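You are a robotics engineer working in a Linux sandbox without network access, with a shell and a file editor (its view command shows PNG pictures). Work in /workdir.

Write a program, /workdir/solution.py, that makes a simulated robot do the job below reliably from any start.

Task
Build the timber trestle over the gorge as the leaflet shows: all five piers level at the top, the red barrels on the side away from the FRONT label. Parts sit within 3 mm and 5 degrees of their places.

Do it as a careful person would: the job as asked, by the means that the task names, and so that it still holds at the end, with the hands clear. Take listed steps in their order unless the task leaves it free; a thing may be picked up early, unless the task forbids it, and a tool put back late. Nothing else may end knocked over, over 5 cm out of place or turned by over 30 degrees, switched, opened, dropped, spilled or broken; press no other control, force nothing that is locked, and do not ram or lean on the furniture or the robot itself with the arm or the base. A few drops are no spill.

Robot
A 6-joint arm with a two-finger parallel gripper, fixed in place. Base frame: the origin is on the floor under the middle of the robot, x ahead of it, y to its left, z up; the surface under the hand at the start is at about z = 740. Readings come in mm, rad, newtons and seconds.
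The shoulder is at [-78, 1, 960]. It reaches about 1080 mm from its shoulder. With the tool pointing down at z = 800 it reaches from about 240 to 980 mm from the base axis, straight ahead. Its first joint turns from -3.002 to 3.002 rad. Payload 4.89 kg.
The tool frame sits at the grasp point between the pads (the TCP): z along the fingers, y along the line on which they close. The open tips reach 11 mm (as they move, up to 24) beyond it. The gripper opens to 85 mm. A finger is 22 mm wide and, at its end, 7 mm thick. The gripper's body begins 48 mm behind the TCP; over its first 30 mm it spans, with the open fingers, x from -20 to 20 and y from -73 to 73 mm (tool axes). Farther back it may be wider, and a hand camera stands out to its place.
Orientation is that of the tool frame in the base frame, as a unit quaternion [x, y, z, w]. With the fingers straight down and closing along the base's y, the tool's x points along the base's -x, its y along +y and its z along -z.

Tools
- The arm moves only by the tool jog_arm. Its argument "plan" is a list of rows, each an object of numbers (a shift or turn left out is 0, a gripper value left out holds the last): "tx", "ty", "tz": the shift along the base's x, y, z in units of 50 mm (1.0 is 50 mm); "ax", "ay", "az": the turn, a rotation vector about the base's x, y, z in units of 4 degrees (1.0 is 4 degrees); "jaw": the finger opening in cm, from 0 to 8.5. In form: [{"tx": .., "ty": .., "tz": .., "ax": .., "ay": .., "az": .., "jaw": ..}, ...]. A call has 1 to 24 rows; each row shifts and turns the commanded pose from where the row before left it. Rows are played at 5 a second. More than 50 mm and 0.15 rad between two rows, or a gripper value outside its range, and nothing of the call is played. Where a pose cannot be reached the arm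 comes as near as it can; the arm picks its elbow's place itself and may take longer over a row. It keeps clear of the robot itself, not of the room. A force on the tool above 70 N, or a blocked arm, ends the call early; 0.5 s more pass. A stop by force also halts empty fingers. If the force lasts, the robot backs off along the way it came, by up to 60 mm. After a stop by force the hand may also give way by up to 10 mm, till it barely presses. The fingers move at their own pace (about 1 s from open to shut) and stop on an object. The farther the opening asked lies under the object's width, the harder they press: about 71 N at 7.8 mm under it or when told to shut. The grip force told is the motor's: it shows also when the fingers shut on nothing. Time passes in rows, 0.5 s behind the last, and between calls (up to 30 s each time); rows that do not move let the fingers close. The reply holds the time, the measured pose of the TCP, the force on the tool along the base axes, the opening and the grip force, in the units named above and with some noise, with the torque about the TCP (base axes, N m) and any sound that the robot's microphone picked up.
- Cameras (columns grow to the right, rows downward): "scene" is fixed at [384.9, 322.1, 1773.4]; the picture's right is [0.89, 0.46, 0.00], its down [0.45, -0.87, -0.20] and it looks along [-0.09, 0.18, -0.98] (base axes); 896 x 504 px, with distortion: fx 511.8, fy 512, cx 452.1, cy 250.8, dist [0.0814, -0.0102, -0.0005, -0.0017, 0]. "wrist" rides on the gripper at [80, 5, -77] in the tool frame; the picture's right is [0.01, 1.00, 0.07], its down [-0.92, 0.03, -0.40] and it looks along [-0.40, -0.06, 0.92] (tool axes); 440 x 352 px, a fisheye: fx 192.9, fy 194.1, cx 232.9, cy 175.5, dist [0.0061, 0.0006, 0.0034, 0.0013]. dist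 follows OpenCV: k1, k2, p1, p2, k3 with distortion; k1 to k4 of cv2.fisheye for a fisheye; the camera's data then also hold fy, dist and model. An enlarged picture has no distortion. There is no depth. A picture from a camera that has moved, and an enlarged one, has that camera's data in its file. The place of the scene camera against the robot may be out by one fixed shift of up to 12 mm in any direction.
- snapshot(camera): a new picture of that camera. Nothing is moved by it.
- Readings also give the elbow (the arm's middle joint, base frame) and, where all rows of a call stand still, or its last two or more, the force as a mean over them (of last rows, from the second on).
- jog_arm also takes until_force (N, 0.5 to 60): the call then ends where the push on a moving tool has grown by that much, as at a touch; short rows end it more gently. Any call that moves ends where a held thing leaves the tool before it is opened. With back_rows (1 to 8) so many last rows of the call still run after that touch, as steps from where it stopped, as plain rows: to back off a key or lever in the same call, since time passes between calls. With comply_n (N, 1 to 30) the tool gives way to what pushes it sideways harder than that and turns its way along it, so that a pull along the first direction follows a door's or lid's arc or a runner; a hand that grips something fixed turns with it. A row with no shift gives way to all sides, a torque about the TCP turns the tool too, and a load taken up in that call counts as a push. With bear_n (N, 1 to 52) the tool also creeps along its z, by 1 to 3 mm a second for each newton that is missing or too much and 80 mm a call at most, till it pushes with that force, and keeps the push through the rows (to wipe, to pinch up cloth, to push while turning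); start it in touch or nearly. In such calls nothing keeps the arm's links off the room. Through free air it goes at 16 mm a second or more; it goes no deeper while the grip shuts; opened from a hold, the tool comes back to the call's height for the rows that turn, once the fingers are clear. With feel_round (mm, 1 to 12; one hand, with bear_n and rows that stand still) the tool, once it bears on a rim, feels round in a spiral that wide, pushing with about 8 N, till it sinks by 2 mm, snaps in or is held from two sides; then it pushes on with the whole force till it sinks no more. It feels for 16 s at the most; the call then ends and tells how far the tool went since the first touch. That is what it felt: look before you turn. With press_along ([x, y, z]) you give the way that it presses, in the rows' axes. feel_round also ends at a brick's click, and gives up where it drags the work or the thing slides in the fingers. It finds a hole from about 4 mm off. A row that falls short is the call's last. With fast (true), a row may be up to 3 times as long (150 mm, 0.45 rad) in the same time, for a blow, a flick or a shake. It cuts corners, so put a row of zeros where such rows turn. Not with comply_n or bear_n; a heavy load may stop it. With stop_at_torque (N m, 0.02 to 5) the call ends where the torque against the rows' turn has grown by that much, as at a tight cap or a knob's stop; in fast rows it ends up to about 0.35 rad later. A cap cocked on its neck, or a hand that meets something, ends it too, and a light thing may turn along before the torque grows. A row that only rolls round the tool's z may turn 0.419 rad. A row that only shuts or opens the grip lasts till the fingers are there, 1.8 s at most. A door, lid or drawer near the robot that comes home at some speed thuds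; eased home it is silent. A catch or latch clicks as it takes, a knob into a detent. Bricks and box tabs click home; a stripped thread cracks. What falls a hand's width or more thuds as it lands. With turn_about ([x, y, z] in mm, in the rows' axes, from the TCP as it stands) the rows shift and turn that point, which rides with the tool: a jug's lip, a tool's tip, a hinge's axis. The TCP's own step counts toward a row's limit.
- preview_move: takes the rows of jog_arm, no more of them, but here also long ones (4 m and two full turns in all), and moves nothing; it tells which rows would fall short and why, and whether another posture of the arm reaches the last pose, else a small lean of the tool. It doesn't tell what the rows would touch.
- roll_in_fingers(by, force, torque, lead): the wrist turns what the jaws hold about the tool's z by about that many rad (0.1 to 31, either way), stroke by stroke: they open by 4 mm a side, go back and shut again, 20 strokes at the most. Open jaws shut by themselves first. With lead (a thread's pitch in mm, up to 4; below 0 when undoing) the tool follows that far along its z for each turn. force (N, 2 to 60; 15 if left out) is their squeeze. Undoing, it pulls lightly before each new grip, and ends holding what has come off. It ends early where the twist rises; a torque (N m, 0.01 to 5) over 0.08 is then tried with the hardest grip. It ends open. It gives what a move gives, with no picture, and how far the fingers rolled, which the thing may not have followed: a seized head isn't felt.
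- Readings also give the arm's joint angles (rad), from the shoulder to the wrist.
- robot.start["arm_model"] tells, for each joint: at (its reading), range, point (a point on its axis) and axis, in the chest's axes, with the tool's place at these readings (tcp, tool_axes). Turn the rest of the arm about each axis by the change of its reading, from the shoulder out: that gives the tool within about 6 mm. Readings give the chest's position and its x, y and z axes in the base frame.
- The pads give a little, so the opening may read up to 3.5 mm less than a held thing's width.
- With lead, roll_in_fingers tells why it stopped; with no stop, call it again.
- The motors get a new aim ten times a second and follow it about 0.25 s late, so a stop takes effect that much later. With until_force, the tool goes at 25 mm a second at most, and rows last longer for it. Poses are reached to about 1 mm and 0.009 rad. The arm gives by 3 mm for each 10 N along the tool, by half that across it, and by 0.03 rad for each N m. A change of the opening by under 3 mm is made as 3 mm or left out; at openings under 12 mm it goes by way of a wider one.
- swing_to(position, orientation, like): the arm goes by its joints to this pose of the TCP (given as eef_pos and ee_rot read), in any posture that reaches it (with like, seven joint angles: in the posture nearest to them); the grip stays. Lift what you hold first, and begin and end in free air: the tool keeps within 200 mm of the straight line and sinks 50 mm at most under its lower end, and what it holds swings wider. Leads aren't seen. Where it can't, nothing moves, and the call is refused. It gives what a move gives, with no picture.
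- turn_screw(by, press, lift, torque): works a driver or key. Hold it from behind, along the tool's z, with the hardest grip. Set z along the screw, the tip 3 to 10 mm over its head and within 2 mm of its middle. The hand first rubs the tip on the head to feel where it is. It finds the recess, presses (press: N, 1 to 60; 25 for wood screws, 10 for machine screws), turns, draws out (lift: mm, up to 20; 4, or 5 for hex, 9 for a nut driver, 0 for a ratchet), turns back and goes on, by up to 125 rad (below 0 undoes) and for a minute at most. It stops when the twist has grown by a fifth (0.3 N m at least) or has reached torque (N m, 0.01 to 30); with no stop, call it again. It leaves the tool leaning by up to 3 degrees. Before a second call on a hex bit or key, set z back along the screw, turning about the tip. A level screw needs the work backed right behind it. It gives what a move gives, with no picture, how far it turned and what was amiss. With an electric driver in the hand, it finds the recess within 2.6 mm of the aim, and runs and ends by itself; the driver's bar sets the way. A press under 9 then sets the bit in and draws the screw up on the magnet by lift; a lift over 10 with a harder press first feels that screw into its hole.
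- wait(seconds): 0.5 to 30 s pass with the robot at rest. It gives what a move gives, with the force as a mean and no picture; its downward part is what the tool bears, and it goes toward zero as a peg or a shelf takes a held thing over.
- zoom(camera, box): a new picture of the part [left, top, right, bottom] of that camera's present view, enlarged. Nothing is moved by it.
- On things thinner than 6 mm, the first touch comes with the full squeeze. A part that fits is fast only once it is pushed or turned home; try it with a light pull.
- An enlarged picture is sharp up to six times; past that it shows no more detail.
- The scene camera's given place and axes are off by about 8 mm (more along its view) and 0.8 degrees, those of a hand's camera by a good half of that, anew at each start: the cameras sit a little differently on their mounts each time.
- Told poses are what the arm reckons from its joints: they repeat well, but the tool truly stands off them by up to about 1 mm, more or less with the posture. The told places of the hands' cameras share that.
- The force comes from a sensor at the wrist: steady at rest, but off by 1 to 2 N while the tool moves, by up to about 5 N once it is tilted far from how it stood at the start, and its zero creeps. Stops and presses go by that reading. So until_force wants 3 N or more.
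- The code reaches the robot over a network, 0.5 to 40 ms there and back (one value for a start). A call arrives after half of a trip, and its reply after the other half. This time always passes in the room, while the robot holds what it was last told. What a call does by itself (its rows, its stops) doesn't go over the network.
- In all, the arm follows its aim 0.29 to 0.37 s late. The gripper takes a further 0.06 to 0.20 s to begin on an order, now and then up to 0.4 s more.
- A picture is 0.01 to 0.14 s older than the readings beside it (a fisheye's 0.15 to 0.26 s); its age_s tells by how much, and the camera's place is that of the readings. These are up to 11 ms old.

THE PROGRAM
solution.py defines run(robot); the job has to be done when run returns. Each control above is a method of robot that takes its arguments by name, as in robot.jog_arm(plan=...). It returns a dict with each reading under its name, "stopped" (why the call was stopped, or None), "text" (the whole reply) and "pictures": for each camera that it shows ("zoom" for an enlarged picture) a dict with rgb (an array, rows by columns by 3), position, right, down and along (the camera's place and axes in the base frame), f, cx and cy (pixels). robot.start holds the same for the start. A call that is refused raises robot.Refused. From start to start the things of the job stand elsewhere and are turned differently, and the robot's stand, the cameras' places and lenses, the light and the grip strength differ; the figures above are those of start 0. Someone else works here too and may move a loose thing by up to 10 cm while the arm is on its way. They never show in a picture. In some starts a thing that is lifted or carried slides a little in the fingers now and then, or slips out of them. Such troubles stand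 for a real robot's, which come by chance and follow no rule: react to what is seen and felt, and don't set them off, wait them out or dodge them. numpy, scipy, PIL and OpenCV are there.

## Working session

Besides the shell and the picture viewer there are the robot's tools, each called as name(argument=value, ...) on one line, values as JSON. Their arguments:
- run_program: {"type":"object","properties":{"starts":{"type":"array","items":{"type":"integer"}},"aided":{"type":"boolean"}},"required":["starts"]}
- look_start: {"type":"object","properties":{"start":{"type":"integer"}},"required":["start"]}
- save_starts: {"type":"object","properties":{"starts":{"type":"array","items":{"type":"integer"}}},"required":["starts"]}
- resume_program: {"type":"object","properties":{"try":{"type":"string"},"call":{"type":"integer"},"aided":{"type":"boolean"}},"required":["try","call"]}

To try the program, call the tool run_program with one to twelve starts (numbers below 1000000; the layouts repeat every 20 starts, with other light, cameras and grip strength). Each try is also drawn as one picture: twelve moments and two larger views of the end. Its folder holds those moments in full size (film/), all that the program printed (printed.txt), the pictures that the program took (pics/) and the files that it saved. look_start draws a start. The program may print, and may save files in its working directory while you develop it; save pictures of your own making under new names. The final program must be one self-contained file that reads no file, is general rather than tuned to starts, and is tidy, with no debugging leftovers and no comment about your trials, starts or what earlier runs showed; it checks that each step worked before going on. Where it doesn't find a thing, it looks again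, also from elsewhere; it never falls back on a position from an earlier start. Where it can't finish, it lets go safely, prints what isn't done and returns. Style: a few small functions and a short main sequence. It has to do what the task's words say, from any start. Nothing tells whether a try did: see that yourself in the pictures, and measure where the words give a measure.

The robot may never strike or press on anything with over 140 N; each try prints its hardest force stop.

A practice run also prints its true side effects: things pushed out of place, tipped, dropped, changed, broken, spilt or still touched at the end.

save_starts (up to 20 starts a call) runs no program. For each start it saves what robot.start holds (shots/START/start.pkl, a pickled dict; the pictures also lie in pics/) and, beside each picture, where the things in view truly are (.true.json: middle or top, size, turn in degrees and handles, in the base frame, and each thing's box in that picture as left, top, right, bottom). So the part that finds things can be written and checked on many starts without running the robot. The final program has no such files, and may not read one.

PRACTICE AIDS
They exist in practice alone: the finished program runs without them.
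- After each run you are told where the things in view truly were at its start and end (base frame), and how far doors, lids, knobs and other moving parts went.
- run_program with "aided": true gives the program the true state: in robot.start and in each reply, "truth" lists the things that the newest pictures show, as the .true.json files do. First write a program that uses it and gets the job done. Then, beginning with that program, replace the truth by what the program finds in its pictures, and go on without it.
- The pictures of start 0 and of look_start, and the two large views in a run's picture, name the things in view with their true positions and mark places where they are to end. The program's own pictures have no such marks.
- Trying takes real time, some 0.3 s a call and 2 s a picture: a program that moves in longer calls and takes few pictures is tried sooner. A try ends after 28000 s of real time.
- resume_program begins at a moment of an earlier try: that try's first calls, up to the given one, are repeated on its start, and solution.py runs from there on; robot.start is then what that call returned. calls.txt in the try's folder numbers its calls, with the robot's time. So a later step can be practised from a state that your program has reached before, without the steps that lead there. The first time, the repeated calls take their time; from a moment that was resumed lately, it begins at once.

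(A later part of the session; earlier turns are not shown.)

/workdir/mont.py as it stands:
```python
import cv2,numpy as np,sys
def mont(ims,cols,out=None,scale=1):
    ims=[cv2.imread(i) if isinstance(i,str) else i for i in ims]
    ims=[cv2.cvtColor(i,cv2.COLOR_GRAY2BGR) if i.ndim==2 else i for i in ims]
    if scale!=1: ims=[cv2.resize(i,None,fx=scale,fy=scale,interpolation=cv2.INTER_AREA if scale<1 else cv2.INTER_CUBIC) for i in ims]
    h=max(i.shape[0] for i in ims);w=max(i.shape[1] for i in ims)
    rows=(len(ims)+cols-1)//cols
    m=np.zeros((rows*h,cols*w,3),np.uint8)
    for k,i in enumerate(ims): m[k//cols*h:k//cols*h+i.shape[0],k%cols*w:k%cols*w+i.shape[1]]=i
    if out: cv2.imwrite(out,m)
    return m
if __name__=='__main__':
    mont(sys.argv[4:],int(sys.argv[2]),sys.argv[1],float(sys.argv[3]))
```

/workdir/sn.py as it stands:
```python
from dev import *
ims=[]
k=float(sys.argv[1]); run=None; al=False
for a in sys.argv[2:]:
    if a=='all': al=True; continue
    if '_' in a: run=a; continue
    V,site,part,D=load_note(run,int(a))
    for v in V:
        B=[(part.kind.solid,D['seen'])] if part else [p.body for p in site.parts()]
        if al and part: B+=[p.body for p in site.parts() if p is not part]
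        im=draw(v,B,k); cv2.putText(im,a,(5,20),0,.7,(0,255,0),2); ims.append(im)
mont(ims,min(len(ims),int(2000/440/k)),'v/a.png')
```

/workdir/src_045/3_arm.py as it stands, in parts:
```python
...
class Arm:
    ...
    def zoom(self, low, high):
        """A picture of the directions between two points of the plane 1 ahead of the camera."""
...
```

run_program(starts=[126,127,129])

```text
start 126: the program ran to its end; ended at 1585 s after 1304 calls; force stops 0; side effects: none; picture: runs/047_start126/film.png
truly, at the start (base frame, mm): shortest timber pier middle [392.0, 883.0, 772.0], turned -165.0 degrees; medium timber pier middle [-185.0, 736.0, 787.0], turned 15.0 degrees; tallest timber pier middle [-127.0, 744.0, 796.0], turned -165.0 degrees; tall timber pier middle [334.0, 873.0, 792.0], turned 15.0 degrees; short timber pier middle [-240.0, 714.0, 778.0], turned -165.0 degrees; stone abutment middle [-282.0, 674.0, 765.0], turned 8.0 degrees; long stringer middle [164.0, 624.0, 756.0], turned -162.0 degrees; track deck middle [-161.0, 632.0, 757.0], turned -159.0 degrees; red water barrel middle [-148.0, 584.0, 760.0], turned 106.0 degrees; stone abutment middle [417.0, 780.0, 774.0], turned 118.0 degrees; long stringer middle [185.0, 692.0, 756.0], turned -172.0 degrees; track deck middle [541.0, 755.0, 753.0], turned -62.0 degrees; red water barrel middle [467.0, 724.0, 760.0], turned 18.0 degrees
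truly, at the end (base frame, mm): shortest timber pier middle [-1.0, 778.0, 829.0], turned -165.0 degrees; medium timber pier middle [46.0, 798.0, 820.0], turned 15.0 degrees; tallest timber pier middle [104.0, 806.0, 805.0], turned -165.0 degrees; tall timber pier middle [156.0, 826.0, 814.0], turned 15.0 degrees; short timber pier middle [210.0, 834.0, 823.0], turned -165.0 degrees; stone abutment middle [263.0, 848.0, 839.0], turned 15.0 degrees; long stringer middle [101.0, 821.0, 852.0], turned -165.0 degrees; track deck middle [23.0, 784.0, 860.0], turned -165.0 degrees; red water barrel middle [15.0, 582.0, 760.0], turned 165.0 degrees; stone abutment middle [-54.0, 764.0, 839.0], turned -165.0 degrees; long stringer middle [109.0, 791.0, 852.0], turned -165.0 degrees; track deck middle [186.0, 828.0, 860.0], turned -165.0 degrees; red water barrel middle [-86.0, 589.0, 758.0], turned 126.0 degrees
                                                                                                                                                                                                                                                                                                                                                                                                                                                                                                                                                                                                                                                                                                                                                                                                                                                                                                                                                                                                                                                                                                                                                                                                                                                                                                                                                                                                                                                                                                                                       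                                                                                                                                                                                                                                                                                                                                                                                                                                                         BUILT 11 ['barrel: the medium pier is not where it was @529', 'barrel: the medium pier is not where it was @600', 'barrel: the medium pier is not where it was @658', 'barrel: the medium pier is not where it was @749', 'barrel: the medium pier is not where it was @823', 'barrel: it is not where it was @874', 'barrel: the medium pier is not where it was @983', 'barrel: the medium pier is not where it was @1051', 'barrel: the medium pier is not where it was @1126', 'barrel: the medium pier is not where it was @1199', 'barrel: the medium pier is not where it was @1270'] t 1341

start 127: the program ran to its end; ended at 995 s after 819 calls; force stops 0; side effects: none; picture: runs/047_start127/film.png
truly, at the start (base frame, mm): shortest timber pier middle [779.0, 580.0, 779.0], turned 167.0 degrees; medium timber pier middle [229.0, 712.0, 792.0], turned -13.0 degrees; tallest timber pier middle [282.0, 693.0, 801.0], turned 167.0 degrees; tall timber pier middle [726.0, 598.0, 798.0], turned -13.0 degrees; short timber pier middle [173.0, 718.0, 784.0], turned 167.0 degrees; stone abutment middle [190.0, 489.0, 777.0], turned 125.0 degrees; long stringer middle [495.0, 549.0, 764.0], turned -14.0 degrees; track deck middle [206.0, 605.0, 764.0], turned 153.0 degrees; red water barrel middle [159.0, 556.0, 767.0], turned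 170.0 degrees; stone abutment middle [619.0, 441.0, 780.0], turned 65.0 degrees; long stringer middle [469.0, 504.0, 764.0], turned 174.0 degrees; track deck middle [853.0, 610.0, 764.0], turned -105.0 degrees; red water barrel middle [757.0, 407.0, 767.0], turned 161.0 degrees
truly, at the end (base frame, mm): shortest timber pier middle [402.0, 666.0, 832.0], turned 167.0 degrees; medium timber pier middle [454.0, 661.0, 824.0], turned -13.0 degrees; tallest timber pier middle [503.0, 643.0, 810.0], turned 168.0 degrees; tall timber pier middle [555.0, 637.0, 818.0], turned -13.0 degrees; short timber pier middle [605.0, 620.0, 827.0], turned -13.0 degrees; stone abutment middle [656.0, 609.0, 842.0], turned -13.0 degrees; long stringer middle [500.0, 629.0, 854.0], turned 167.0 degrees; track deck middle [425.0, 662.0, 862.0], turned -13.0 degrees; red water barrel middle [462.0, 697.0, 860.0], turned 179.0 degrees; stone abutment middle [351.0, 678.0, 842.0], turned 167.0 degrees; long stringer middle [507.0, 658.0, 854.0], turned -13.0 degrees; track deck middle [582.0, 626.0, 862.0], turned 167.0 degrees; red water barrel middle [564.0, 675.0, 860.0], turned 160.0 degrees
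                                                                                                                                                                                                                                                                                                                                                                                                                                                                                                                                                                                                                                                                                                                                                                                                                                                                                                                                                                                                                                                                                                                                                                                                                                                                                                                                                                                                                                                                                                                                                                                                                                                                                                                                                                                                                                                                                                                                                                                                                                                                                                                                                                                                                                                                                                                                                                                                                        BUILT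 13 ['short pier: stopped in row 13: the held thing left the to @270', 'short pier: the fingers met something @342', 'stringer: the fingers met something @448'] t 912

start 129: the program ran to its end; ended at 1071 s after 923 calls; force stops 0; side effects: none; picture: runs/047_start129/film.png
truly, at the start (base frame, mm): shortest timber pier middle [471.0, 613.0, 769.0], turned -175.0 degrees; medium timber pier middle [-95.0, 570.0, 782.0], turned 5.0 degrees; tallest timber pier middle [-39.0, 568.0, 791.0], turned -175.0 degrees; tall timber pier middle [414.0, 614.0, 788.0], turned 5.0 degrees; short timber pier middle [-150.0, 558.0, 774.0], turned -175.0 degrees; stone abutment middle [-137.0, 339.0, 767.0], turned -178.0 degrees; long stringer middle [195.0, 484.0, 754.0], turned 3.0 degrees; track deck middle [-81.0, 465.0, 754.0], turned -169.0 degrees; red water barrel middle [-128.0, 405.0, 757.0], turned 129.0 degrees; stone abutment middle [505.0, 400.0, 768.0], turned 136.0 degrees; long stringer middle [162.0, 392.0, 754.0], turned 4.0 degrees; track deck middle [479.0, 520.0, 754.0], turned -179.0 degrees; red water barrel middle [502.0, 467.0, 757.0], turned 1.0 degrees; plaster gorge middle [188.0, 588.0, 782.0], turned 5.0 degrees; trestle kit board middle [193.0, 533.0, 747.0], turned 5.0 degrees; trestle leaflet middle [184.0, 847.0, 872.0], turned 14.0 degrees
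truly, at the end (base frame, mm): shortest timber pier middle [84.0, 579.0, 823.0], turned -175.0 degrees; medium timber pier middle [136.0, 590.0, 814.0], turned 5.0 degrees; tallest timber pier middle [188.0, 588.0, 800.0], turned -175.0 degrees; tall timber pier middle [240.0, 599.0, 808.0], turned 5.0 degrees; short timber pier middle [292.0, 598.0, 817.0], turned -175.0 degrees; stone abutment middle [32.0, 575.0, 832.0], turned -175.0 degrees; long stringer middle [190.0, 574.0, 845.0], turned -175.0 degrees; track deck middle [108.0, 582.0, 852.0], turned -175.0 degrees; red water barrel middle [133.0, 627.0, 851.0], turned 130.0 degrees; stone abutment middle [344.0, 602.0, 832.0], turned 5.0 degrees; long stringer middle [186.0, 603.0, 845.0], turned -175.0 degrees; track deck middle [269.0, 596.0, 852.0], turned -175.0 degrees; red water barrel middle [236.0, 637.0, 851.0], turned 2.0 degrees
                                                                                                                                                                                                                                                                                                                                                                                                                                                                                                                                                                                                                                                                                                                                                                                                                                                                                                                                                                                                                                                                                                                                                                                                                                                                                                                                                                                                                                                                                                                                          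                                                                                                                                                                                                                                                                                                                                                                                                                                                                                                                                                                                                                                                                                                                                                                                                                        BUILT 13 ['abutment: it is not where it was @168', 'abutment: it is not where it was @228', 'abutment: it is not where it was @296', 'medium pier: it is not where it was @409', 'tall pier: it is not where it was @508'] t 1045
```

```bash
cd /workdir && awk '/Next: the medium/{f=1} f' runs/047_start126/printed.txt | head -130 | tr -s ' ' | cut -c1-150 | grep -v mimics
```

```text
Next: the medium pier
 call 163 t 252
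 plan: width 7.8 cost 0.0 at [-0. -0. 53.] lean 0 -> 0, to place [0. 0.]
 [17] inspect n2 score 0.54 moved [0.7 0.2]
 width 7.8 of 7.8, force 42
 [18] held n2 2s score 0.63 slid [-0.1 0.3 -0.1] [-0.5 -0. -0.1]
 [19] gorge n2 score 0.64 off [0.2 0.3 0.4] 0.06
 hover: off [-0. -0.1] down: off [-0. 0.5 -0.3] [ 0.1 0. -0. ] [0.4, 0.1, 5.3] 
 [20] inspect n2 score 0.43 moved [0.4 0.2]
 [21] gorge n2 score 0.66 off [ 0.1 0.1 -0.1] -0.01
 miss [0.3 0.2]
Next: the tall pier
 call 196 t 290
 plan: width 7.8 cost 0.0 at [ 0. 1. 64.] lean 10 -> 10, to place [0. 0.]
 [22] inspect n2 score 0.52 moved [1.4 0.4]
 width 7.8 of 7.8, force 40
 [23] held n2 2s score 0.64 slid [-1.1 -0.2 1.1] [-0.3 -0.1 -0.1]
 [24] gorge n2 score 0.62 off [-0. -0.2 0.1] -0.14
 hover: off [-0.3 -0.1] down: off [-0.2 0.1 -0. ] [ 0.4 -0.1 -0.2] [-0.3, 0.6, 5.5] 
 [25] inspect n2 score 0.47 moved [0.4 0.2]
 [26] gorge n2 score 0.63 off [-0. -0.2 0.2] 0.06
 miss [0.6 0.3]
Next: the shortest pier
 call 227 t 329
 plan: width 7.8 cost 0.0 at [ 0. 1. 29.] lean 10 -> 10, to place [0. 0.]
 [27] inspect n2 score 0.51 moved [0.5 0.8]
 width 7.8 of 7.8, force 39
 [28] held n2 2s score 0.64 slid [-0.6 0. 0.9] [-0.3 -0.1 -0.3]
 [29] gorge n2 score 0.64 off [-0. 0.4 -0.4] 0.06
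 hover: off [ 0. -0.1] down: off [-0.4 0.2 -0.4] [ 0.1 -0. -0.3] [0.0, 0.4, 4.9] 
 [30] inspect n2 score 0.41 moved [0.7 0.5]
 [31] gorge n1 score 0.63 off [ 0. 0.5 -0.2] 0.04
 miss [1.1 0.5]
Next: the short pier
 call 261 t 367
 plan: width 7.8 cost 0.0 at [ 0. -0. 41.] lean 1 -> 0, to place [0. 0.]
 [32] inspect n2 score 0.54 moved [0.6 1. ]
 width 8.1 of 7.8, force 39
 [33] held n2 2s score 0.64 slid [-0.2 -0.6 0.1] [ 0.4 -0.1 -0.3]
 [34] gorge n2 score 0.60 off [-0.1 -1.4 0.2] -0.22
 hover: off [0.1 0.3] down: off [ 0.2 -0. -0.5] [ 0.1 -0.1 0. ] [-0.2, -1.2, 6.6] 
 [35] inspect n2 score 0.46 moved [0.4 0.2]
 [36] gorge n1 score 0.69 off [-0. -0.2 0.1] 0.01
 miss [0.5 0.2]
Next: the stringer
 call 290 t 403
 plan: width 9.8 cost 0.0 at [-82. 0. 3.] lean 0 -> 0, to place [0. 0.]
 [37] inspect n8 score 0.78 moved [0.1 0.1]
 width 9.6 of 9.8, force 29
 [38] held n4 2s score 0.69 slid [0.3 0.1 0.2] [ 0. 0.6 -0.1]
 [39] gorge n2 score 0.76 off [ 0.1 0.3 -0.4] 0.13
 hover: off [0.2 0.4] down: off [0.2 0.3 1. ] [-0.3 0.4 -0.1] [0.0, 0.5, 1.2] 14: the force o
 [40] inspect n8 score 0.73 moved [0.3 0.9]
 [41] gorge n2 score 0.73 off [ 0. 0.2 -0.1] -0.00
 miss [0.2 0.9]
Next: the stringer
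 call 338 t 454
 plan: width 9.8 cost 0.0 at [-82. 0. 3.] lean 0 -> 0, to place [0. 0.]
 [42] inspect n8 score 0.81 moved [0.5 0.5]
 width 9.6 of 9.8, force 29
 [43] held n4 2s score 0.65 slid [-0. 0.1 -0.5] [ 0. 0.3 -0.1]
 [44] gorge n2 score 0.63 off [ 0. -0.3 0. ] -0.11
 hover: off [0.2 0.3] down: off [0.4 0.3 0.8] [-0.3 0.4 -0.2] [0.6, -1.3, 7.7] 
 [45] inspect n8 score 0.73 moved [0.3 0.3]
 [46] gorge n2 score 0.75 off [ 0. -0.1 -0.1] 0.02
 miss [0.4 0.3]
Next: the deck
 call 391 t 503
 plan: width 55.7 cost 1.0 at [20. 0. 3.] lean 0 -> 0, to place [0. 0.]
 [47] inspect n4 score 0.73 moved [0.5 0.1]
 width 55.5 of 55.7, force 49
 [48] held n6 8s score 0.77 slid [-0.5 -0.1 0.1] [-0. 0.1 0.3]
 [49] gorge n2 score 0.62 off [ 0.2 -0.1 0.3] 0.08
 hover: off [ 0.2 -0.1] down: off [0.3 0.2 0.5] [-0.1 0.1 0.3] [0.9, -1.4, 7.1] 
 [50] inspect n4 score 0.73 moved [0.3 0.4]
 [51] gorge n2 score 0.76 off [-0.3 0.5 -0. ] -0.02
 miss [0.2 0.4]
Next: the deck
 call 429 t 557
 plan: width 55.7 cost 4.5 at [-59. 0. 6.] lean 11 -> 0, to place [0. 0.]
 [52] inspect n2 score 0.73 moved [0.9 0.8]
 width 55.5 of 55.7, force 49
 [53] held n2 3s score 0.76 slid [-0.1 -0.4 0.2] [0.3 0.1 0.2]
 [54] gorge n2 score 0.78 off [ 0.1 -0.6 -0.2] -0.05
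 hover: off [-0.3 -0.4] down: off [-0.3 -0.1 0.4] [-0. 0.1 0.1] [0.8, -1.3, 6.9] 
 [55] inspect n2 score 0.63 moved [0.9 0.2]
 [56] gorge n2 score 0.71 off [-0. 0.2 0. ] 0.06
 miss [0.8 0.3]
Next: the barrel
 call 463 t 603
 plan: width 14.0 cost 0.0 at [ 0. -0. 4.] lean 0 -> 0, to place [0. 0.]
 [57] inspect n2 score 0.86 moved [0.5 0. ]
 width 13.9 of 14.0, force 16
 [58] held n1 1s score 0.60 slid [ 0. -0.1 0. ] [ 0. -0.1 0. ]
 [59] gorge n1 score 0.54 off [ 0.2 0.7 -0. ] -0.01
 hover: off [0.2 0.2] down: off [-0.1 -0.1 0.9] [ 0. -0.1 -0. ] [0.1, -0.5, 7.2] 
 [60] inspect n2 score 0.79 moved [8.1 5.1]
 miss [8.1 5.1]
Next: the barrel
 call 494 t 639
 settle 2.0 -> 1.9 []
 t6 0.78 +3.6/4 t174 0.64 -3.5/4 [61] sides -> 6
 plan: width 14.0 cost 1.5 at [ 0. -0. 7.] lean 6 -> 0, to place [0. 0.]
 [62] inspect n2 score 0.82 moved [0.2 0. ]
 width 13.9 of 14.0, force 15
 [63] held n1 1s score 0.61 slid [ 0.1 -0.2 0.2] [ 0. -0. 0.]
 [64] gorge n1 score 0.16 off [-0.2 0.7 0. ] 0.01
 !! at [-27. 46. 169.] 13.9 20.0 None
 [65] held n1 1s score 0.58 slid [-0.3 -0. 0.2] [0. 0. 0.]
 hover: off [-0.1 -0.1] down: off [-0.3 -0.1 -0.3] [ 0.3 -0.1 -0.1] [0.7, -1.7, 7.3] 
Trouble: the medium pier is not where it was
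 [66] survey 
 gorge in survey 0.64 [0.3 0.1]
missing [] []
Next: the barrel
 call 562 t 699
 settle 2.3 -> 2.1 []
 t0 0.73 +3.5/4 t180 0.58 -3.4/4 [67] sides -> 0
 plan: width 14.0 cost 0.0 at [0. 1. 4.] lean 10 -> 10, to place [0. 0.]
 [68] inspect n2 score 0.89 moved [0.3 0. ]
 width 13.9 of 14.0, force 16
 [69] held n1 1s score 0.60 slid [-0.4 -0.1 -0.2] [-0. 0. 0.]
```

```bash
cd /workdir && export OMP_NUM_THREADS=1 OPENBLAS_NUM_THREADS=1 && python3 sn.py 1.4 047_start126 58 59 60 64 && sed -n 463,497p runs/047_start126/calls.txt | tr '\n' ';'
```

```text
463 590.5 s zoom;464 593.3 s jog_arm;465 597.0 s jog_arm;466 597.1 s zoom;467 598.6 s jog_arm;468 598.6 s zoom;469 600.0 s jog_arm;470 601.3 s jog_arm;471 602.4 s jog_arm;472 603.4 s jog_arm;473 604.5 s jog_arm;474 605.6 s jog_arm;475 606.6 s jog_arm;476 608.7 s jog_arm;477 610.4 s jog_arm;478 612.1 s jog_arm;479 617.7 s jog_arm;480 618.8 s jog_arm;481 618.8 s zoom;482 619.6 s zoom;483 621.4 s jog_arm;484 622.8 s jog_arm;485 623.9 s jog_arm;486 625.0 s jog_arm;487 627.4 s jog_arm;488 628.5 s jog_arm;489 630.2 s jog_arm;490 631.9 s jog_arm;491 633.4 s jog_arm;492 633.4 s zoom;493 635.1 s jog_arm;494 635.1 s zoom;495 640.3 s jog_arm;496 643.8 s jog_arm;497 643.8 s zoom;
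```

View /workdir/v/a.png

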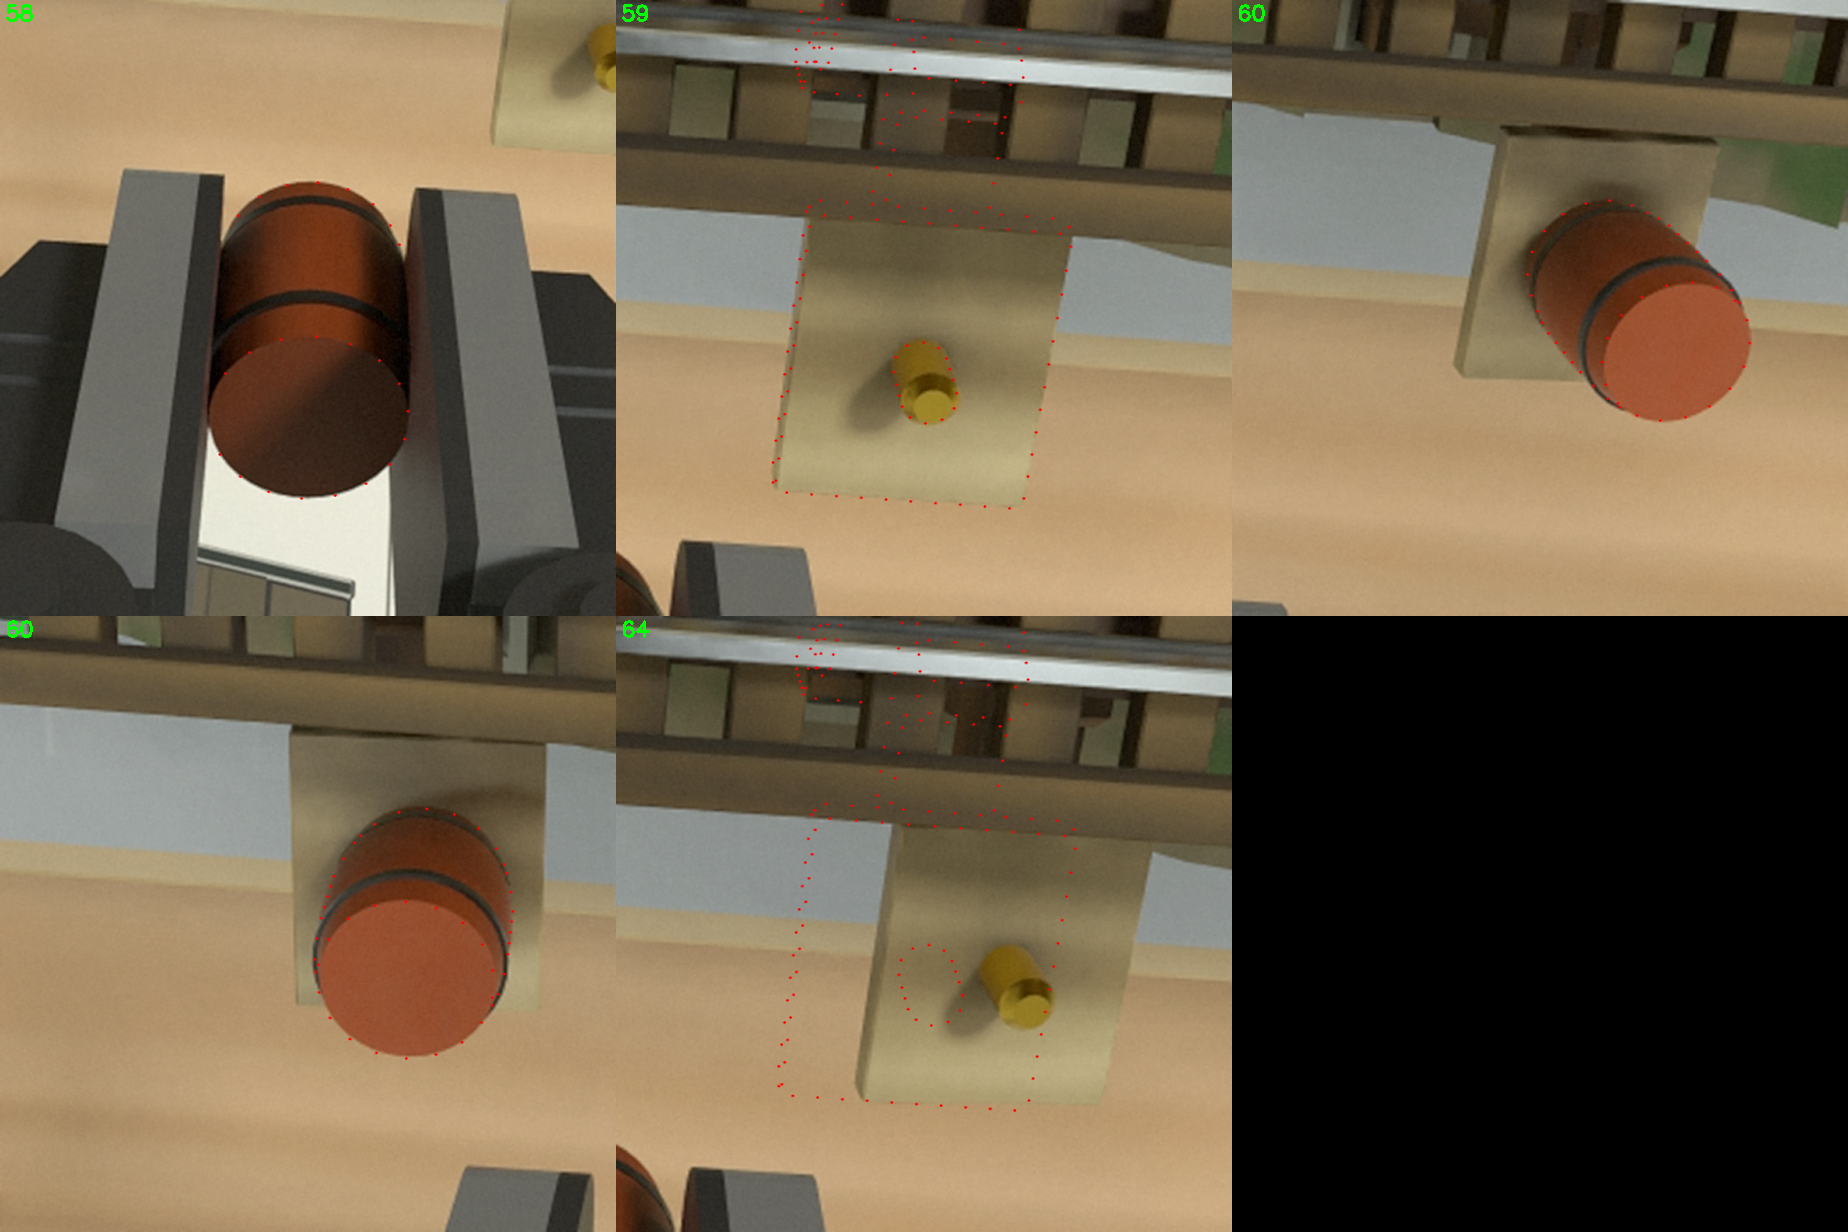

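```bash
cd /workdir && cat src/6_plan.py
```

```text
# ---------------------------------------------------------------- planning

BALL = 62 * unit(grid((-1, 0, 1), (-1, 0, 1), (-1, 0)))
PAD_SPOTS = ((0, 6.5, 0), (0, 3.5, 1.5), (8.5, 2.5, 4), (-8.5, 2.5, 4))    # across the pad, from its tip, cost
NO_LOAD = np.zeros((0, 3))


class Room:
    """The heights of everything around the kit but some parts, in mm squares."""

    def __init__(self, site, *without):
        self.site, self.back, self.tried = site, shift(900, 700) @ inv(site.kit), {}
        heights = self.heights = np.full((1800, 1200), site.table, np.float32)
        self.heights[555:1245, 800:] = np.minimum(2 * np.arange(400), 265)    # the leaflet leans back in here
        for solid, pose in ((site.board, site.kit), *site.bodies(*without)):
            for hull in solid.hulls:
                self.add(hull, self.back @ pose)
        self.widened = lru_cache(None)(lambda margin: cv2.dilate(heights, np.ones((2 * margin + 1,) * 2)))

    def add(self, hull, pose):
        corners, planes = apply(pose, hull.points)[:, :2], hull.equations @ inv(pose)
        (x0, y0), (x1, y1) = np.clip([corners.min(0), corners.max(0) + 2], 0, self.heights.shape).astype(int)
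        upper, patch = planes[:, 2] > -1e-9, self.heights[x0:x1, y0:y1]
        levels = (.5 - planes[:, 3:] - planes[:, :2] @ grid(range(x0, x1), range(y0, y1)).T) / (planes[:, 2:3] + 1e-9)
        top, bottom = levels[upper].min(0), levels[~upper].max(0)
        np.maximum(patch, np.where(top > bottom, top - .5, -np.inf).reshape(patch.shape), out=patch)

    def gaps(self, points, margin):
        """How far the points are above whatever lies within `margin` to their sides."""
        x, y, z = apply(self.back, points).T
        return z - self.widened(margin)[x.round().clip(0, 1799).astype(int), y.round().clip(0, 1199).astype(int)]

    def covers(self, part):
        return (self.gaps(part.flesh, 0) < -8).mean() > .012

    def hand_gap(self, tool, opening, margin, load=NO_LOAD):
        joints = (wrist_joints(tool)[0][:, None] + BALL).reshape(-1, 3)
        return self.gaps(np.vstack([apply(tool, hand_solid(round(opening)).points), apply(tool, load), joints]), margin).min()

    def stops(self, kind):
        """Ways to put a part down where it rests firmly, is easy to reach and has little around it."""
        site = self.site
        spots = apply(self.back @ site.kit, site.scale * grid(range(-380, 381, 8), range(-198, 80, 8), (0,)))
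        stretch = abs(norm(apply(inv(self.back), spots) - SHOULDER, axis=1) - 620)
        for rest, yaw in product(kind.rests, range(0, 360, 45)):
            pose = inv(site.kit) @ site.settled(Part(kind, site.kit @ turn(z=yaw) @ kind.lying(rest))).pose
            points = apply(pose, [*kind.solid.corners, *kind.solid.skin[:150, 0]])
            cells, z = tuple((spots[:, None] + points)[..., :2].astype(int).T), points[:, 2:]
            level = (self.widened(3)[cells] - z).max(0)
            levers = np.array([apply(turn(z=angle), points)[:, :1] for angle in range(0, 360, 45)])
            footing, full = ((levers * touch).max(1).min(0) for touch in (self.heights[cells] - z > level - 1.5, z < 1.5))
            around = sum((self.widened(margin)[cells].max(0) - level) * 15 / margin for margin in (12, 25, 70))
            firm = (footing >= min(14, .9 * full)) & (abs(level - 8) < 9)
            overhang = (self.widened(3)[cells] < level - 6).mean(0)
            bother = np.where(firm, around + level * z.max() / 10 + stretch / 20 + 100 * overhang, np.inf)
            if bother.min() < np.inf:
                yield Part(kind, inv(self.back) @ shift(*spots[bother.argmin(), :2], level[bother.argmin()]) @ pose)

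    def ledges(self, kind):
        """Ways to lay a stringer from bank to bank in front of the piers, where a finger can be under it."""
        spot = self.site.gorge.pose @ shift(0, -49.5 * self.site.scale, (BANK_Z + .5) * self.site.scale)
        return [Part(kind, spot @ kind.lying(rest)) for rest in kind.rests if kind.name == 'stringer']


@dataclass(eq=False)
class Grasp:
    pose: np.ndarray    # of the tool, in the part's frame
    width: float
    play: float         # by how much the rest of the part lets the jaws open
    cost: float
    square: bool

    def bite(self, kind):
        """How far the part reaches up between the fingers."""
        points = apply(inv(self.pose), kind.solid.points)
        return tip_reach(self.width) - points[abs(points[:, 0]) < 12, 2].min(initial=20)

    def load(self, kind):
        """The part's points in the tool frame, also as they would be after sliding most of its bite."""
        points = apply(inv(self.pose), kind.solid.points)
        return np.vstack([points, points + .7 * self.bite(kind) * Z])


def grasp_at(kind, grip, tips, cost):
    """The grasp with the finger tips at about this pose, or None if the part does not fit into the hand."""
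    x, y, z = apply(inv(tips), kind.solid.points).T
    between = y[(abs(x) < 11) & (z < 0) & (abs(y) < grip.reach)]
    if not len(between) or (width := np.ptp(between)) > 78:
        return None
    middle = between.min() + width / 2
    outside = abs(y - middle) - width / 2
    play = (outside - np.where(z < -6, 15, 7))[(abs(x) < 12.5) & (z < 0) & (abs(y) > grip.reach)].min(initial=84.9 - width)
    if play < 6 or ((abs(x) < 23) & ((z < -65) | (z < -34) & (outside > 1))).any():
        return None
    end_unseen = ((x - 80) / (z + 101)).max() > .35
    return Grasp(tips @ shift(0, middle, -tip_reach(width)), width, play, grip.cost + cost + 2 * end_unseen, grip.square)


@lru_cache(None)
def grasps_of(kind):
    """The ways to hold a kind of part, and as arrays their poses, their costs and which are square."""
    grasps = []
    for grip, side, angle in product(kind.grips, (1, -1), range(0, 360, 10)):
        ahead, pose = apply(turn(*angle * grip.axis), np.eye(3)[abs(grip.axis).argmin()]), shift(*grip.point)
        pose[:3, :3] = np.transpose([np.cross(side * grip.axis, ahead), side * grip.axis, ahead])
        grasps += filter(None, (grasp_at(kind, grip, pose @ shift(across, 0, depth), cost) for across, depth, cost in PAD_SPOTS))
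    return grasps, *map(np.array, zip(*((grasp.pose, grasp.cost, grasp.square) for grasp in grasps)))


def jaw_room(room, tool, grasp):
    """By how much the jaws can be open beyond a grasp's width at this pose; 0 if the hand cannot go there."""
    before, width = tool @ shift(z=-30), grasp.width
    if room.hand_gap(tool, width, 1) > .5 and all(map(reachable, (tool, before, shift(z=30) @ tool))):
        for extra, margin, gap in ((14, 5, 1.5), (10, 2, 1), (6, 1, 0)):
            if extra <= grasp.play and all(room.hand_gap(pose, width + extra, margin) > gap for pose in (tool, before)):
                return extra
    return 0


def tightness(room, tool, grasp):
    """The effort for the lack of room around the fingers and of the wrist's range at this pose."""
    key = tool.round(2).tobytes(), round(grasp.width)
    if key not in room.tried:
        extra = jaw_room(room, tool, grasp)
        room.tried[key] = 18 / extra - 18 / 14 + 9 / (posture(tool)[2] + 2) if extra else np.inf
    return room.tried[key]


def best_grasp(room, stays, square=False):
    """The effort and the easiest grasp in which a part can be held at all these stays."""
    grasps, poses, costs, squares = grasps_of(stays[0].kind)
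    tools = np.array([stay.pose for stay in stays])[:, None] @ poses
    lean = np.degrees(np.arccos(-tools[..., 2, 2].clip(-1, 1)))
    camera_behind = tools[..., :3, 0] @ room.site.kit[:3, 1]
    efforts = lean / (4 + 8 * squares) + (lean / 30) ** 2 + .3 * camera_behind
    efforts[lean > 69.5] = np.inf
    for failed in room.site.failures:
        efforts += 6 * np.exp(-(norm((tools - failed)[..., :3, 2:], axis=2) @ (2.5, .05)) ** 2)
    camera_low = np.maximum(-tools[-1, :, 2, 0] - .2, 0)
    efforts = efforts.sum(0) + efforts[-1] + 25 * camera_low + np.where(squares >= square, costs, np.inf)
    best = np.inf, None
    for k in np.argsort(efforts):
        if (effort := efforts[k]) >= best[0]:
            break
        for tool in tools[:, k]:
            effort += effort < best[0] and tightness(room, tool, grasps[k])
        if effort < best[0]:
            best = effort, replace(grasps[k])
    return best


@dataclass(eq=False)
class Move:
    effort: float
    grasp: Grasp
    start: Part    # the part, turned to the twin that the grasp is meant for
    seat: Part
    rest: Part     # where the part settles when it is let go in that seat


def easiest(room, part, seat, square=False):
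    starts = [Part(part.kind, part.pose @ twin) for twin in part.kind.twins]
    return min((Move(*best_grasp(room, [start, seat], square), start, seat, seat) for start in starts), key=lambda move: move.effort)


def effort_left(room, stop, place):
    """How hard it is to get on from a stop: least to the place itself, more if only into the air above it."""
    direct, aloft = (easiest(room, stop, Part(place.kind, shift(z=z) @ place.pose), square=True).effort for z in (0, 100))
    return min(direct, 100 + aloft, 200 + tilt_of(stop.pose))


def plan(room, part, place):
    """The easiest move that brings a part to its place if that is due, or else to a stop from which it is nearer."""
    kind, due = part.kind, place is room.site.empty()[0]
    best = easiest(room, part, place, square=True) if due else Move(np.inf, None, part, place, place)
    if not best.grasp and best_grasp(room, [part])[1]:
        stops = [stop for stop in (*room.stops(kind), *room.ledges(kind)) if (stop.miss(part) > 20).any()]
        onward = {stop: effort_left(room, stop, place) for stop in stops}
        for stop, roll in product(sorted(stops, key=onward.get), {0, kind.teeter, -kind.teeter}):
            if (effort := onward[stop] + abs(roll) / 4) < best.effort:
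                move = easiest(room, part, stop.rolled(roll), square=roll != 0)
                best = min(best, replace(move, effort=move.effort + effort, rest=stop), key=lambda move: move.effort)
    return best


def hindrance(site, part):
    """Another part that lies on this one or keeps the hand from it, or None."""
    def is_free(*gone):
        room = Room(site, part, *gone)
        return not room.covers(part) and best_grasp(room, [part])[1]

    def distance(other):
        return norm(other.points[::15, None] - part.points[::15], axis=2).min()

    others = sorted((other for other in (*site.loose, *site.top_layer().values()) if other is not part), key=distance)
    return None if is_free() else next(filter(is_free, others[:4]), None)
```

```bash
cd /workdir && cat > solution.py <<'E'
import numpy as np
def run(robot):
    def show(tag, r):
        z = robot.zoom(camera='wrist', box=[170, 170, 300, 300])
        s = robot.snapshot(camera='wrist')
        print(tag, r['eef_pos'], r['force'], r['gripper_width'], r['finger_force'], r.get('sound'), [(t['name'][:6], t['centre'], t.get('tilt')) for t in s['truth'] if 'medium' in t['name'] or 'barrel' in t['name']])
    show('down', robot.start)
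    show('relax', robot.jog_arm(plan=[dict(tx=-.002, ty=-.002, tz=3.9 / 50), dict(tx=0)]))
    show('open', robot.jog_arm(plan=[dict(jaw=2.8), dict(tx=0), dict(tx=0)]))
    show('up', robot.jog_arm(plan=[dict(tz=.15)] * 4 + [dict(tx=0)]))
E
```

```text
(no output)
```

resume_program(try="047_start126", call=487, aided=true)

```text
start 126: the program ran to its end; ended at 632 s after 11 calls; force stops 0; side effects: the hand isn't clear of trestle barrel0; picture: runs/048_start126/film.png
truly, at the start (base frame, mm): shortest timber pier middle [392.0, 883.0, 772.0], turned -165.0 degrees; medium timber pier middle [-185.0, 736.0, 787.0], turned 15.0 degrees; tallest timber pier middle [-127.0, 744.0, 796.0], turned -165.0 degrees; tall timber pier middle [334.0, 873.0, 792.0], turned 15.0 degrees; short timber pier middle [-240.0, 714.0, 778.0], turned -165.0 degrees; stone abutment middle [-282.0, 674.0, 765.0], turned 8.0 degrees; long stringer middle [164.0, 624.0, 756.0], turned -162.0 degrees; track deck middle [-161.0, 632.0, 757.0], turned -159.0 degrees; red water barrel middle [-148.0, 584.0, 760.0], turned 106.0 degrees; stone abutment middle [417.0, 780.0, 774.0], turned 118.0 degrees; long stringer middle [185.0, 692.0, 756.0], turned -172.0 degrees; track deck middle [541.0, 755.0, 753.0], turned -62.0 degrees; red water barrel middle [467.0, 724.0, 760.0], turned 18.0 degrees
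truly, at the end (base frame, mm): shortest timber pier middle [-1.0, 778.0, 829.0], turned -165.0 degrees; medium timber pier middle [46.0, 798.0, 820.0], turned 15.0 degrees; tallest timber pier middle [104.0, 806.0, 805.0], turned -165.0 degrees; tall timber pier middle [156.0, 826.0, 814.0], turned 15.0 degrees; short timber pier middle [210.0, 834.0, 823.0], turned -165.0 degrees; stone abutment middle [263.0, 848.0, 839.0], turned 15.0 degrees; long stringer middle [100.0, 822.0, 852.0], turned -165.0 degrees; track deck middle [22.0, 784.0, 860.0], turned -165.0 degrees; red water barrel middle [32.0, 835.0, 858.0], turned 108.0 degrees; stone abutment middle [-54.0, 764.0, 839.0], turned -165.0 degrees; long stringer middle [109.0, 791.0, 852.0], turned -165.0 degrees; track deck middle [186.0, 828.0, 860.0], turned -165.0 degrees; red water barrel middle [467.0, 724.0, 760.0], turned 18.0 degrees; plaster gorge middle [104.0, 806.0, 786.0], turned 15.0 degrees; trestle kit board middle [119.0, 749.0, 750.0], turned 15.0 degrees; trestle leaflet middle [59.0, 1053.0, 874.0], turned 14.0 degrees
down [39.4, 837.1, 877.7] [0.1, -0.5, 7.2] 13.9 16.6 None [('medium', [50.0, 799.0, 820.0], 0), ('red wa', [39.0, 837.0, 858.0], 0), ('red wa', [467.0, 724.0, 760.0], 0)]
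relax [39.4, 837.1, 877.7] [0.3, -0.2, 0.4] 13.9 16.8 None [('medium', [50.0, 799.0, 820.0], 0), ('red wa', [39.0, 837.0, 858.0], 1), ('red wa', [467.0, 724.0, 760.0], 0)]
open [39.3, 837.1, 877.8] [0.0, 0.2, -0.1] 27.6 0.0 None [('medium', [46.0, 798.0, 820.0], 6), ('red wa', [33.0, 835.0, 859.0], 0), ('red wa', [467.0, 724.0, 760.0], 0)]
up [39.4, 837.4, 907.3] [0.4, 0.1, -0.9] 27.6 0.2 None [('medium', [46.0, 798.0, 820.0], 6), ('red wa', [32.0, 835.0, 858.0], 6), ('red wa', [467.0, 724.0, 760.0], 0)]
```

```bash
cd /workdir && cat > solution.py <<'E'
import numpy as np
def run(robot):
    def show(tag, r):
        z = robot.zoom(camera='wrist', box=[170, 170, 300, 300])
        s = robot.snapshot(camera='wrist')
        print(tag, r['eef_pos'], r['force'], r['gripper_width'], r['finger_force'], r.get('sound'), [(t['name'][:6], t['centre'], t.get('tilt')) for t in s['truth'] if 'medium' in t['name'] or 'barrel' in t['name']][:2])
    show('relax', robot.jog_arm(plan=[dict(tx=-.002, ty=-.002, tz=3.9 / 50), dict(tx=0)]))
    show('open', robot.jog_arm(plan=[dict(jaw=1.72), dict(tx=0), dict(tx=0)]))
    show('wait', robot.wait(seconds=2))
    for k in range(4): show('up', robot.jog_arm(plan=[dict(tz=.03)] + [dict(tx=0)]))
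    show('up', robot.jog_arm(plan=[dict(tz=.15)] * 4 + [dict(tx=0)]))
E
ls runs/048_start126/pics
```

```text
532_zoom.json
532_zoom.png
533_wrist.json
533_wrist.png
535_zoom.json
535_zoom.png
536_wrist.json
536_wrist.png
538_zoom.json
538_zoom.png
539_wrist.json
539_wrist.png
541_zoom.json
541_zoom.png
542_wrist.json
542_wrist.png
```

resume_program(try="047_start126", call=487, aided=true)

```text
start 126: the program ran to its end; ended at 639 s after 24 calls; force stops 0; side effects: none; picture: runs/049_start126/film.png
truly, at the start (base frame, mm): shortest timber pier middle [392.0, 883.0, 772.0], turned -165.0 degrees; medium timber pier middle [-185.0, 736.0, 787.0], turned 15.0 degrees; tallest timber pier middle [-127.0, 744.0, 796.0], turned -165.0 degrees; tall timber pier middle [334.0, 873.0, 792.0], turned 15.0 degrees; short timber pier middle [-240.0, 714.0, 778.0], turned -165.0 degrees; stone abutment middle [-282.0, 674.0, 765.0], turned 8.0 degrees; long stringer middle [164.0, 624.0, 756.0], turned -162.0 degrees; track deck middle [-161.0, 632.0, 757.0], turned -159.0 degrees; red water barrel middle [-148.0, 584.0, 760.0], turned 106.0 degrees; stone abutment middle [417.0, 780.0, 774.0], turned 118.0 degrees; long stringer middle [185.0, 692.0, 756.0], turned -172.0 degrees; track deck middle [541.0, 755.0, 753.0], turned -62.0 degrees; red water barrel middle [467.0, 724.0, 760.0], turned 18.0 degrees
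truly, at the end (base frame, mm): shortest timber pier middle [-1.0, 778.0, 829.0], turned -165.0 degrees; medium timber pier middle [50.0, 799.0, 820.0], turned 15.0 degrees; tallest timber pier middle [104.0, 806.0, 805.0], turned -165.0 degrees; tall timber pier middle [156.0, 826.0, 814.0], turned 15.0 degrees; short timber pier middle [210.0, 834.0, 823.0], turned -165.0 degrees; stone abutment middle [263.0, 848.0, 839.0], turned 15.0 degrees; long stringer middle [100.0, 822.0, 852.0], turned -165.0 degrees; track deck middle [22.0, 784.0, 860.0], turned -165.0 degrees; red water barrel middle [39.0, 837.0, 858.0], turned 108.0 degrees; stone abutment middle [-54.0, 764.0, 839.0], turned -165.0 degrees; long stringer middle [109.0, 791.0, 852.0], turned -165.0 degrees; track deck middle [186.0, 828.0, 860.0], turned -165.0 degrees; red water barrel middle [467.0, 724.0, 760.0], turned 18.0 degrees; plaster gorge middle [104.0, 806.0, 786.0], turned 15.0 degrees; trestle kit board middle [119.0, 749.0, 750.0], turned 15.0 degrees; trestle leaflet middle [59.0, 1053.0, 874.0], turned 14.0 degrees
relax [39.4, 837.1, 877.7] [0.4, -0.1, 0.4] 13.9 16.6 None [('medium', [50.0, 799.0, 820.0], 0), ('red wa', [39.0, 837.0, 858.0], 1)]
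open [39.4, 837.1, 877.7] [0.2, 0.2, 0.1] 16.7 0.1 None [('medium', [50.0, 799.0, 820.0], 0), ('red wa', [39.0, 837.0, 858.0], 0)]
wait [39.4, 837.1, 877.7] [0.4, 0.0, 0.0] 16.7 0.0 None [('medium', [50.0, 799.0, 820.0], 0), ('red wa', [39.0, 837.0, 858.0], 0)]
up [39.3, 837.3, 878.9] [0.1, 0.0, -0.2] 16.7 0.0 None [('medium', [50.0, 799.0, 820.0], 0), ('red wa', [39.0, 837.0, 858.0], 0)]
up [39.3, 837.2, 880.8] [-0.2, 0.5, -0.2] 16.7 0.0 None [('medium', [50.0, 799.0, 820.0], 0), ('red wa', [39.0, 837.0, 858.0], 0)]
up [39.1, 837.1, 881.9] [0.2, 0.2, -0.5] 16.7 0.0 None [('medium', [50.0, 799.0, 820.0], 0), ('red wa', [39.0, 837.0, 858.0], 0)]
up [39.6, 837.4, 883.9] [0.0, 0.1, -0.5] 16.7 0.0 None [('medium', [50.0, 799.0, 820.0], 0), ('red wa', [39.0, 837.0, 858.0], 0)]
up [39.4, 837.1, 914.0] [0.1, -0.1, -0.4] 16.7 0.1 None [('medium', [50.0, 799.0, 820.0], 0), ('red wa', [39.0, 837.0, 858.0], 0)]
```

```bash
cd /workdir && python3 - <<'E'
import cv2,glob
from mont import mont
fs=sorted(glob.glob('runs/048_start126/pics/*zoom.png'))+sorted(glob.glob('runs/049_start126/pics/*zoom.png'))[:4]
mont([cv2.imread(f) for f in fs],4,'v/a.png')
E
cat > solution.py <<'E'
import numpy as np
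def run(robot):
    def show(tag, r):
        z = robot.zoom(camera='wrist', box=[170, 170, 300, 300])
        s = robot.snapshot(camera='wrist')
        print(tag, r['eef_pos'], r['force'], r['gripper_width'], r['finger_force'], r.get('sound'), [(t['name'][:6], t['centre'], t.get('tilt')) for t in s['truth'] if 'medium' in t['name'] or 'barrel' in t['name']][:2])
    show('relax', robot.jog_arm(plan=[dict(tx=-.002, ty=-.002, tz=3.9 / 50), dict(tx=0)]))
    show('open', robot.jog_arm(plan=[dict(jaw=1.5), dict(tx=0), dict(tx=0)]))
    show('open', robot.jog_arm(plan=[dict(jaw=2.8), dict(tx=0), dict(tx=0)]))
    show('up', robot.jog_arm(plan=[dict(tz=.15)] * 5 + [dict(tx=0)]))
E
```

```text
(no output)
```

View /workdir/v/a.png

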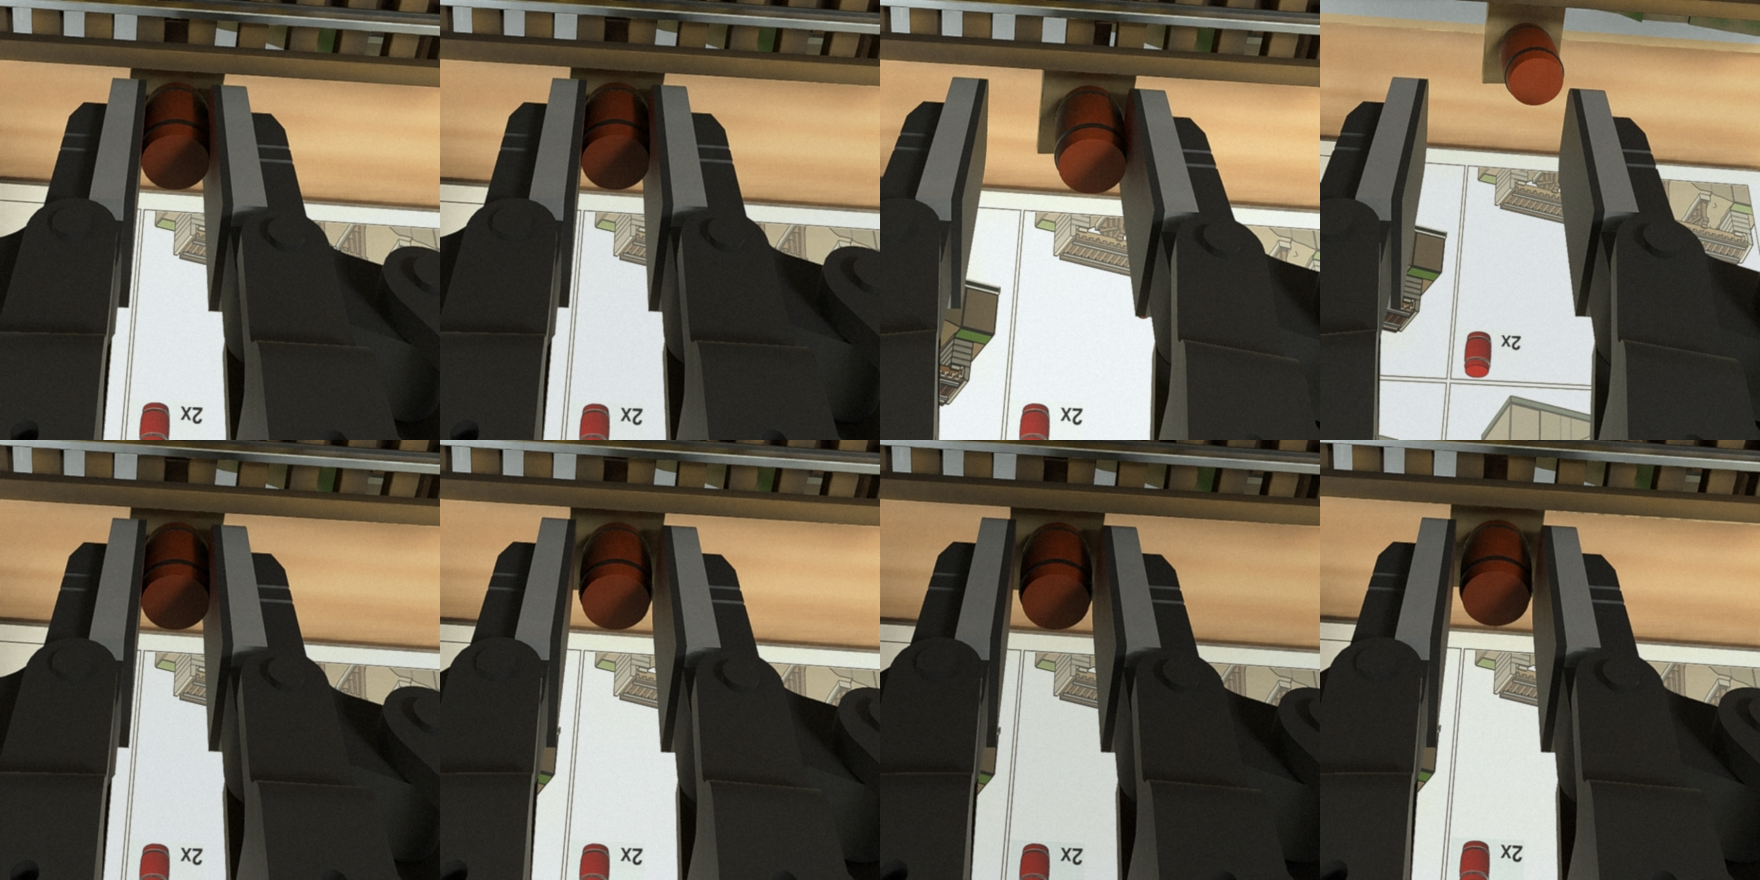

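resume_program(try="047_start126", call=487, aided=true)

```text
start 126: the program ran to its end; ended at 633 s after 12 calls; force stops 0; side effects: none; picture: runs/050_start126/film.png
truly, at the start (base frame, mm): shortest timber pier middle [392.0, 883.0, 772.0], turned -165.0 degrees; medium timber pier middle [-185.0, 736.0, 787.0], turned 15.0 degrees; tallest timber pier middle [-127.0, 744.0, 796.0], turned -165.0 degrees; tall timber pier middle [334.0, 873.0, 792.0], turned 15.0 degrees; short timber pier middle [-240.0, 714.0, 778.0], turned -165.0 degrees; stone abutment middle [-282.0, 674.0, 765.0], turned 8.0 degrees; long stringer middle [164.0, 624.0, 756.0], turned -162.0 degrees; track deck middle [-161.0, 632.0, 757.0], turned -159.0 degrees; red water barrel middle [-148.0, 584.0, 760.0], turned 106.0 degrees; stone abutment middle [417.0, 780.0, 774.0], turned 118.0 degrees; long stringer middle [185.0, 692.0, 756.0], turned -172.0 degrees; track deck middle [541.0, 755.0, 753.0], turned -62.0 degrees; red water barrel middle [467.0, 724.0, 760.0], turned 18.0 degrees
truly, at the end (base frame, mm): shortest timber pier middle [-1.0, 778.0, 829.0], turned -165.0 degrees; medium timber pier middle [50.0, 799.0, 820.0], turned 15.0 degrees; tallest timber pier middle [104.0, 806.0, 805.0], turned -165.0 degrees; tall timber pier middle [156.0, 826.0, 814.0], turned 15.0 degrees; short timber pier middle [210.0, 834.0, 823.0], turned -165.0 degrees; stone abutment middle [263.0, 848.0, 839.0], turned 15.0 degrees; long stringer middle [100.0, 821.0, 852.0], turned -165.0 degrees; track deck middle [22.0, 784.0, 860.0], turned -165.0 degrees; red water barrel middle [39.0, 837.0, 858.0], turned 108.0 degrees; stone abutment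 middle [-54.0, 764.0, 839.0], turned -165.0 degrees; long stringer middle [109.0, 791.0, 852.0], turned -165.0 degrees; track deck middle [186.0, 828.0, 860.0], turned -165.0 degrees; red water barrel middle [467.0, 724.0, 760.0], turned 18.0 degrees; plaster gorge middle [104.0, 806.0, 786.0], turned 15.0 degrees; trestle kit board middle [119.0, 749.0, 750.0], turned 15.0 degrees; trestle leaflet middle [59.0, 1053.0, 874.0], turned 14.0 degrees
relax [39.4, 837.1, 877.7] [0.4, -0.1, 0.4] 13.9 16.6 None [('medium', [50.0, 799.0, 820.0], 0), ('red wa', [39.0, 837.0, 858.0], 1)]
open [39.4, 837.1, 877.7] [0.2, 0.0, 0.1] 15.5 0.1 None [('medium', [50.0, 799.0, 820.0], 0), ('red wa', [39.0, 837.0, 858.0], 0)]
open [39.4, 837.1, 877.7] [0.3, 0.2, -0.1] 27.6 0.0 None [('medium', [50.0, 799.0, 820.0], 0), ('red wa', [39.0, 837.0, 858.0], 0)]
up [39.3, 837.1, 915.2] [0.6, 0.4, -0.2] 27.6 0.0 None [('medium', [50.0, 799.0, 820.0], 0), ('red wa', [39.0, 837.0, 858.0], 0)]
```

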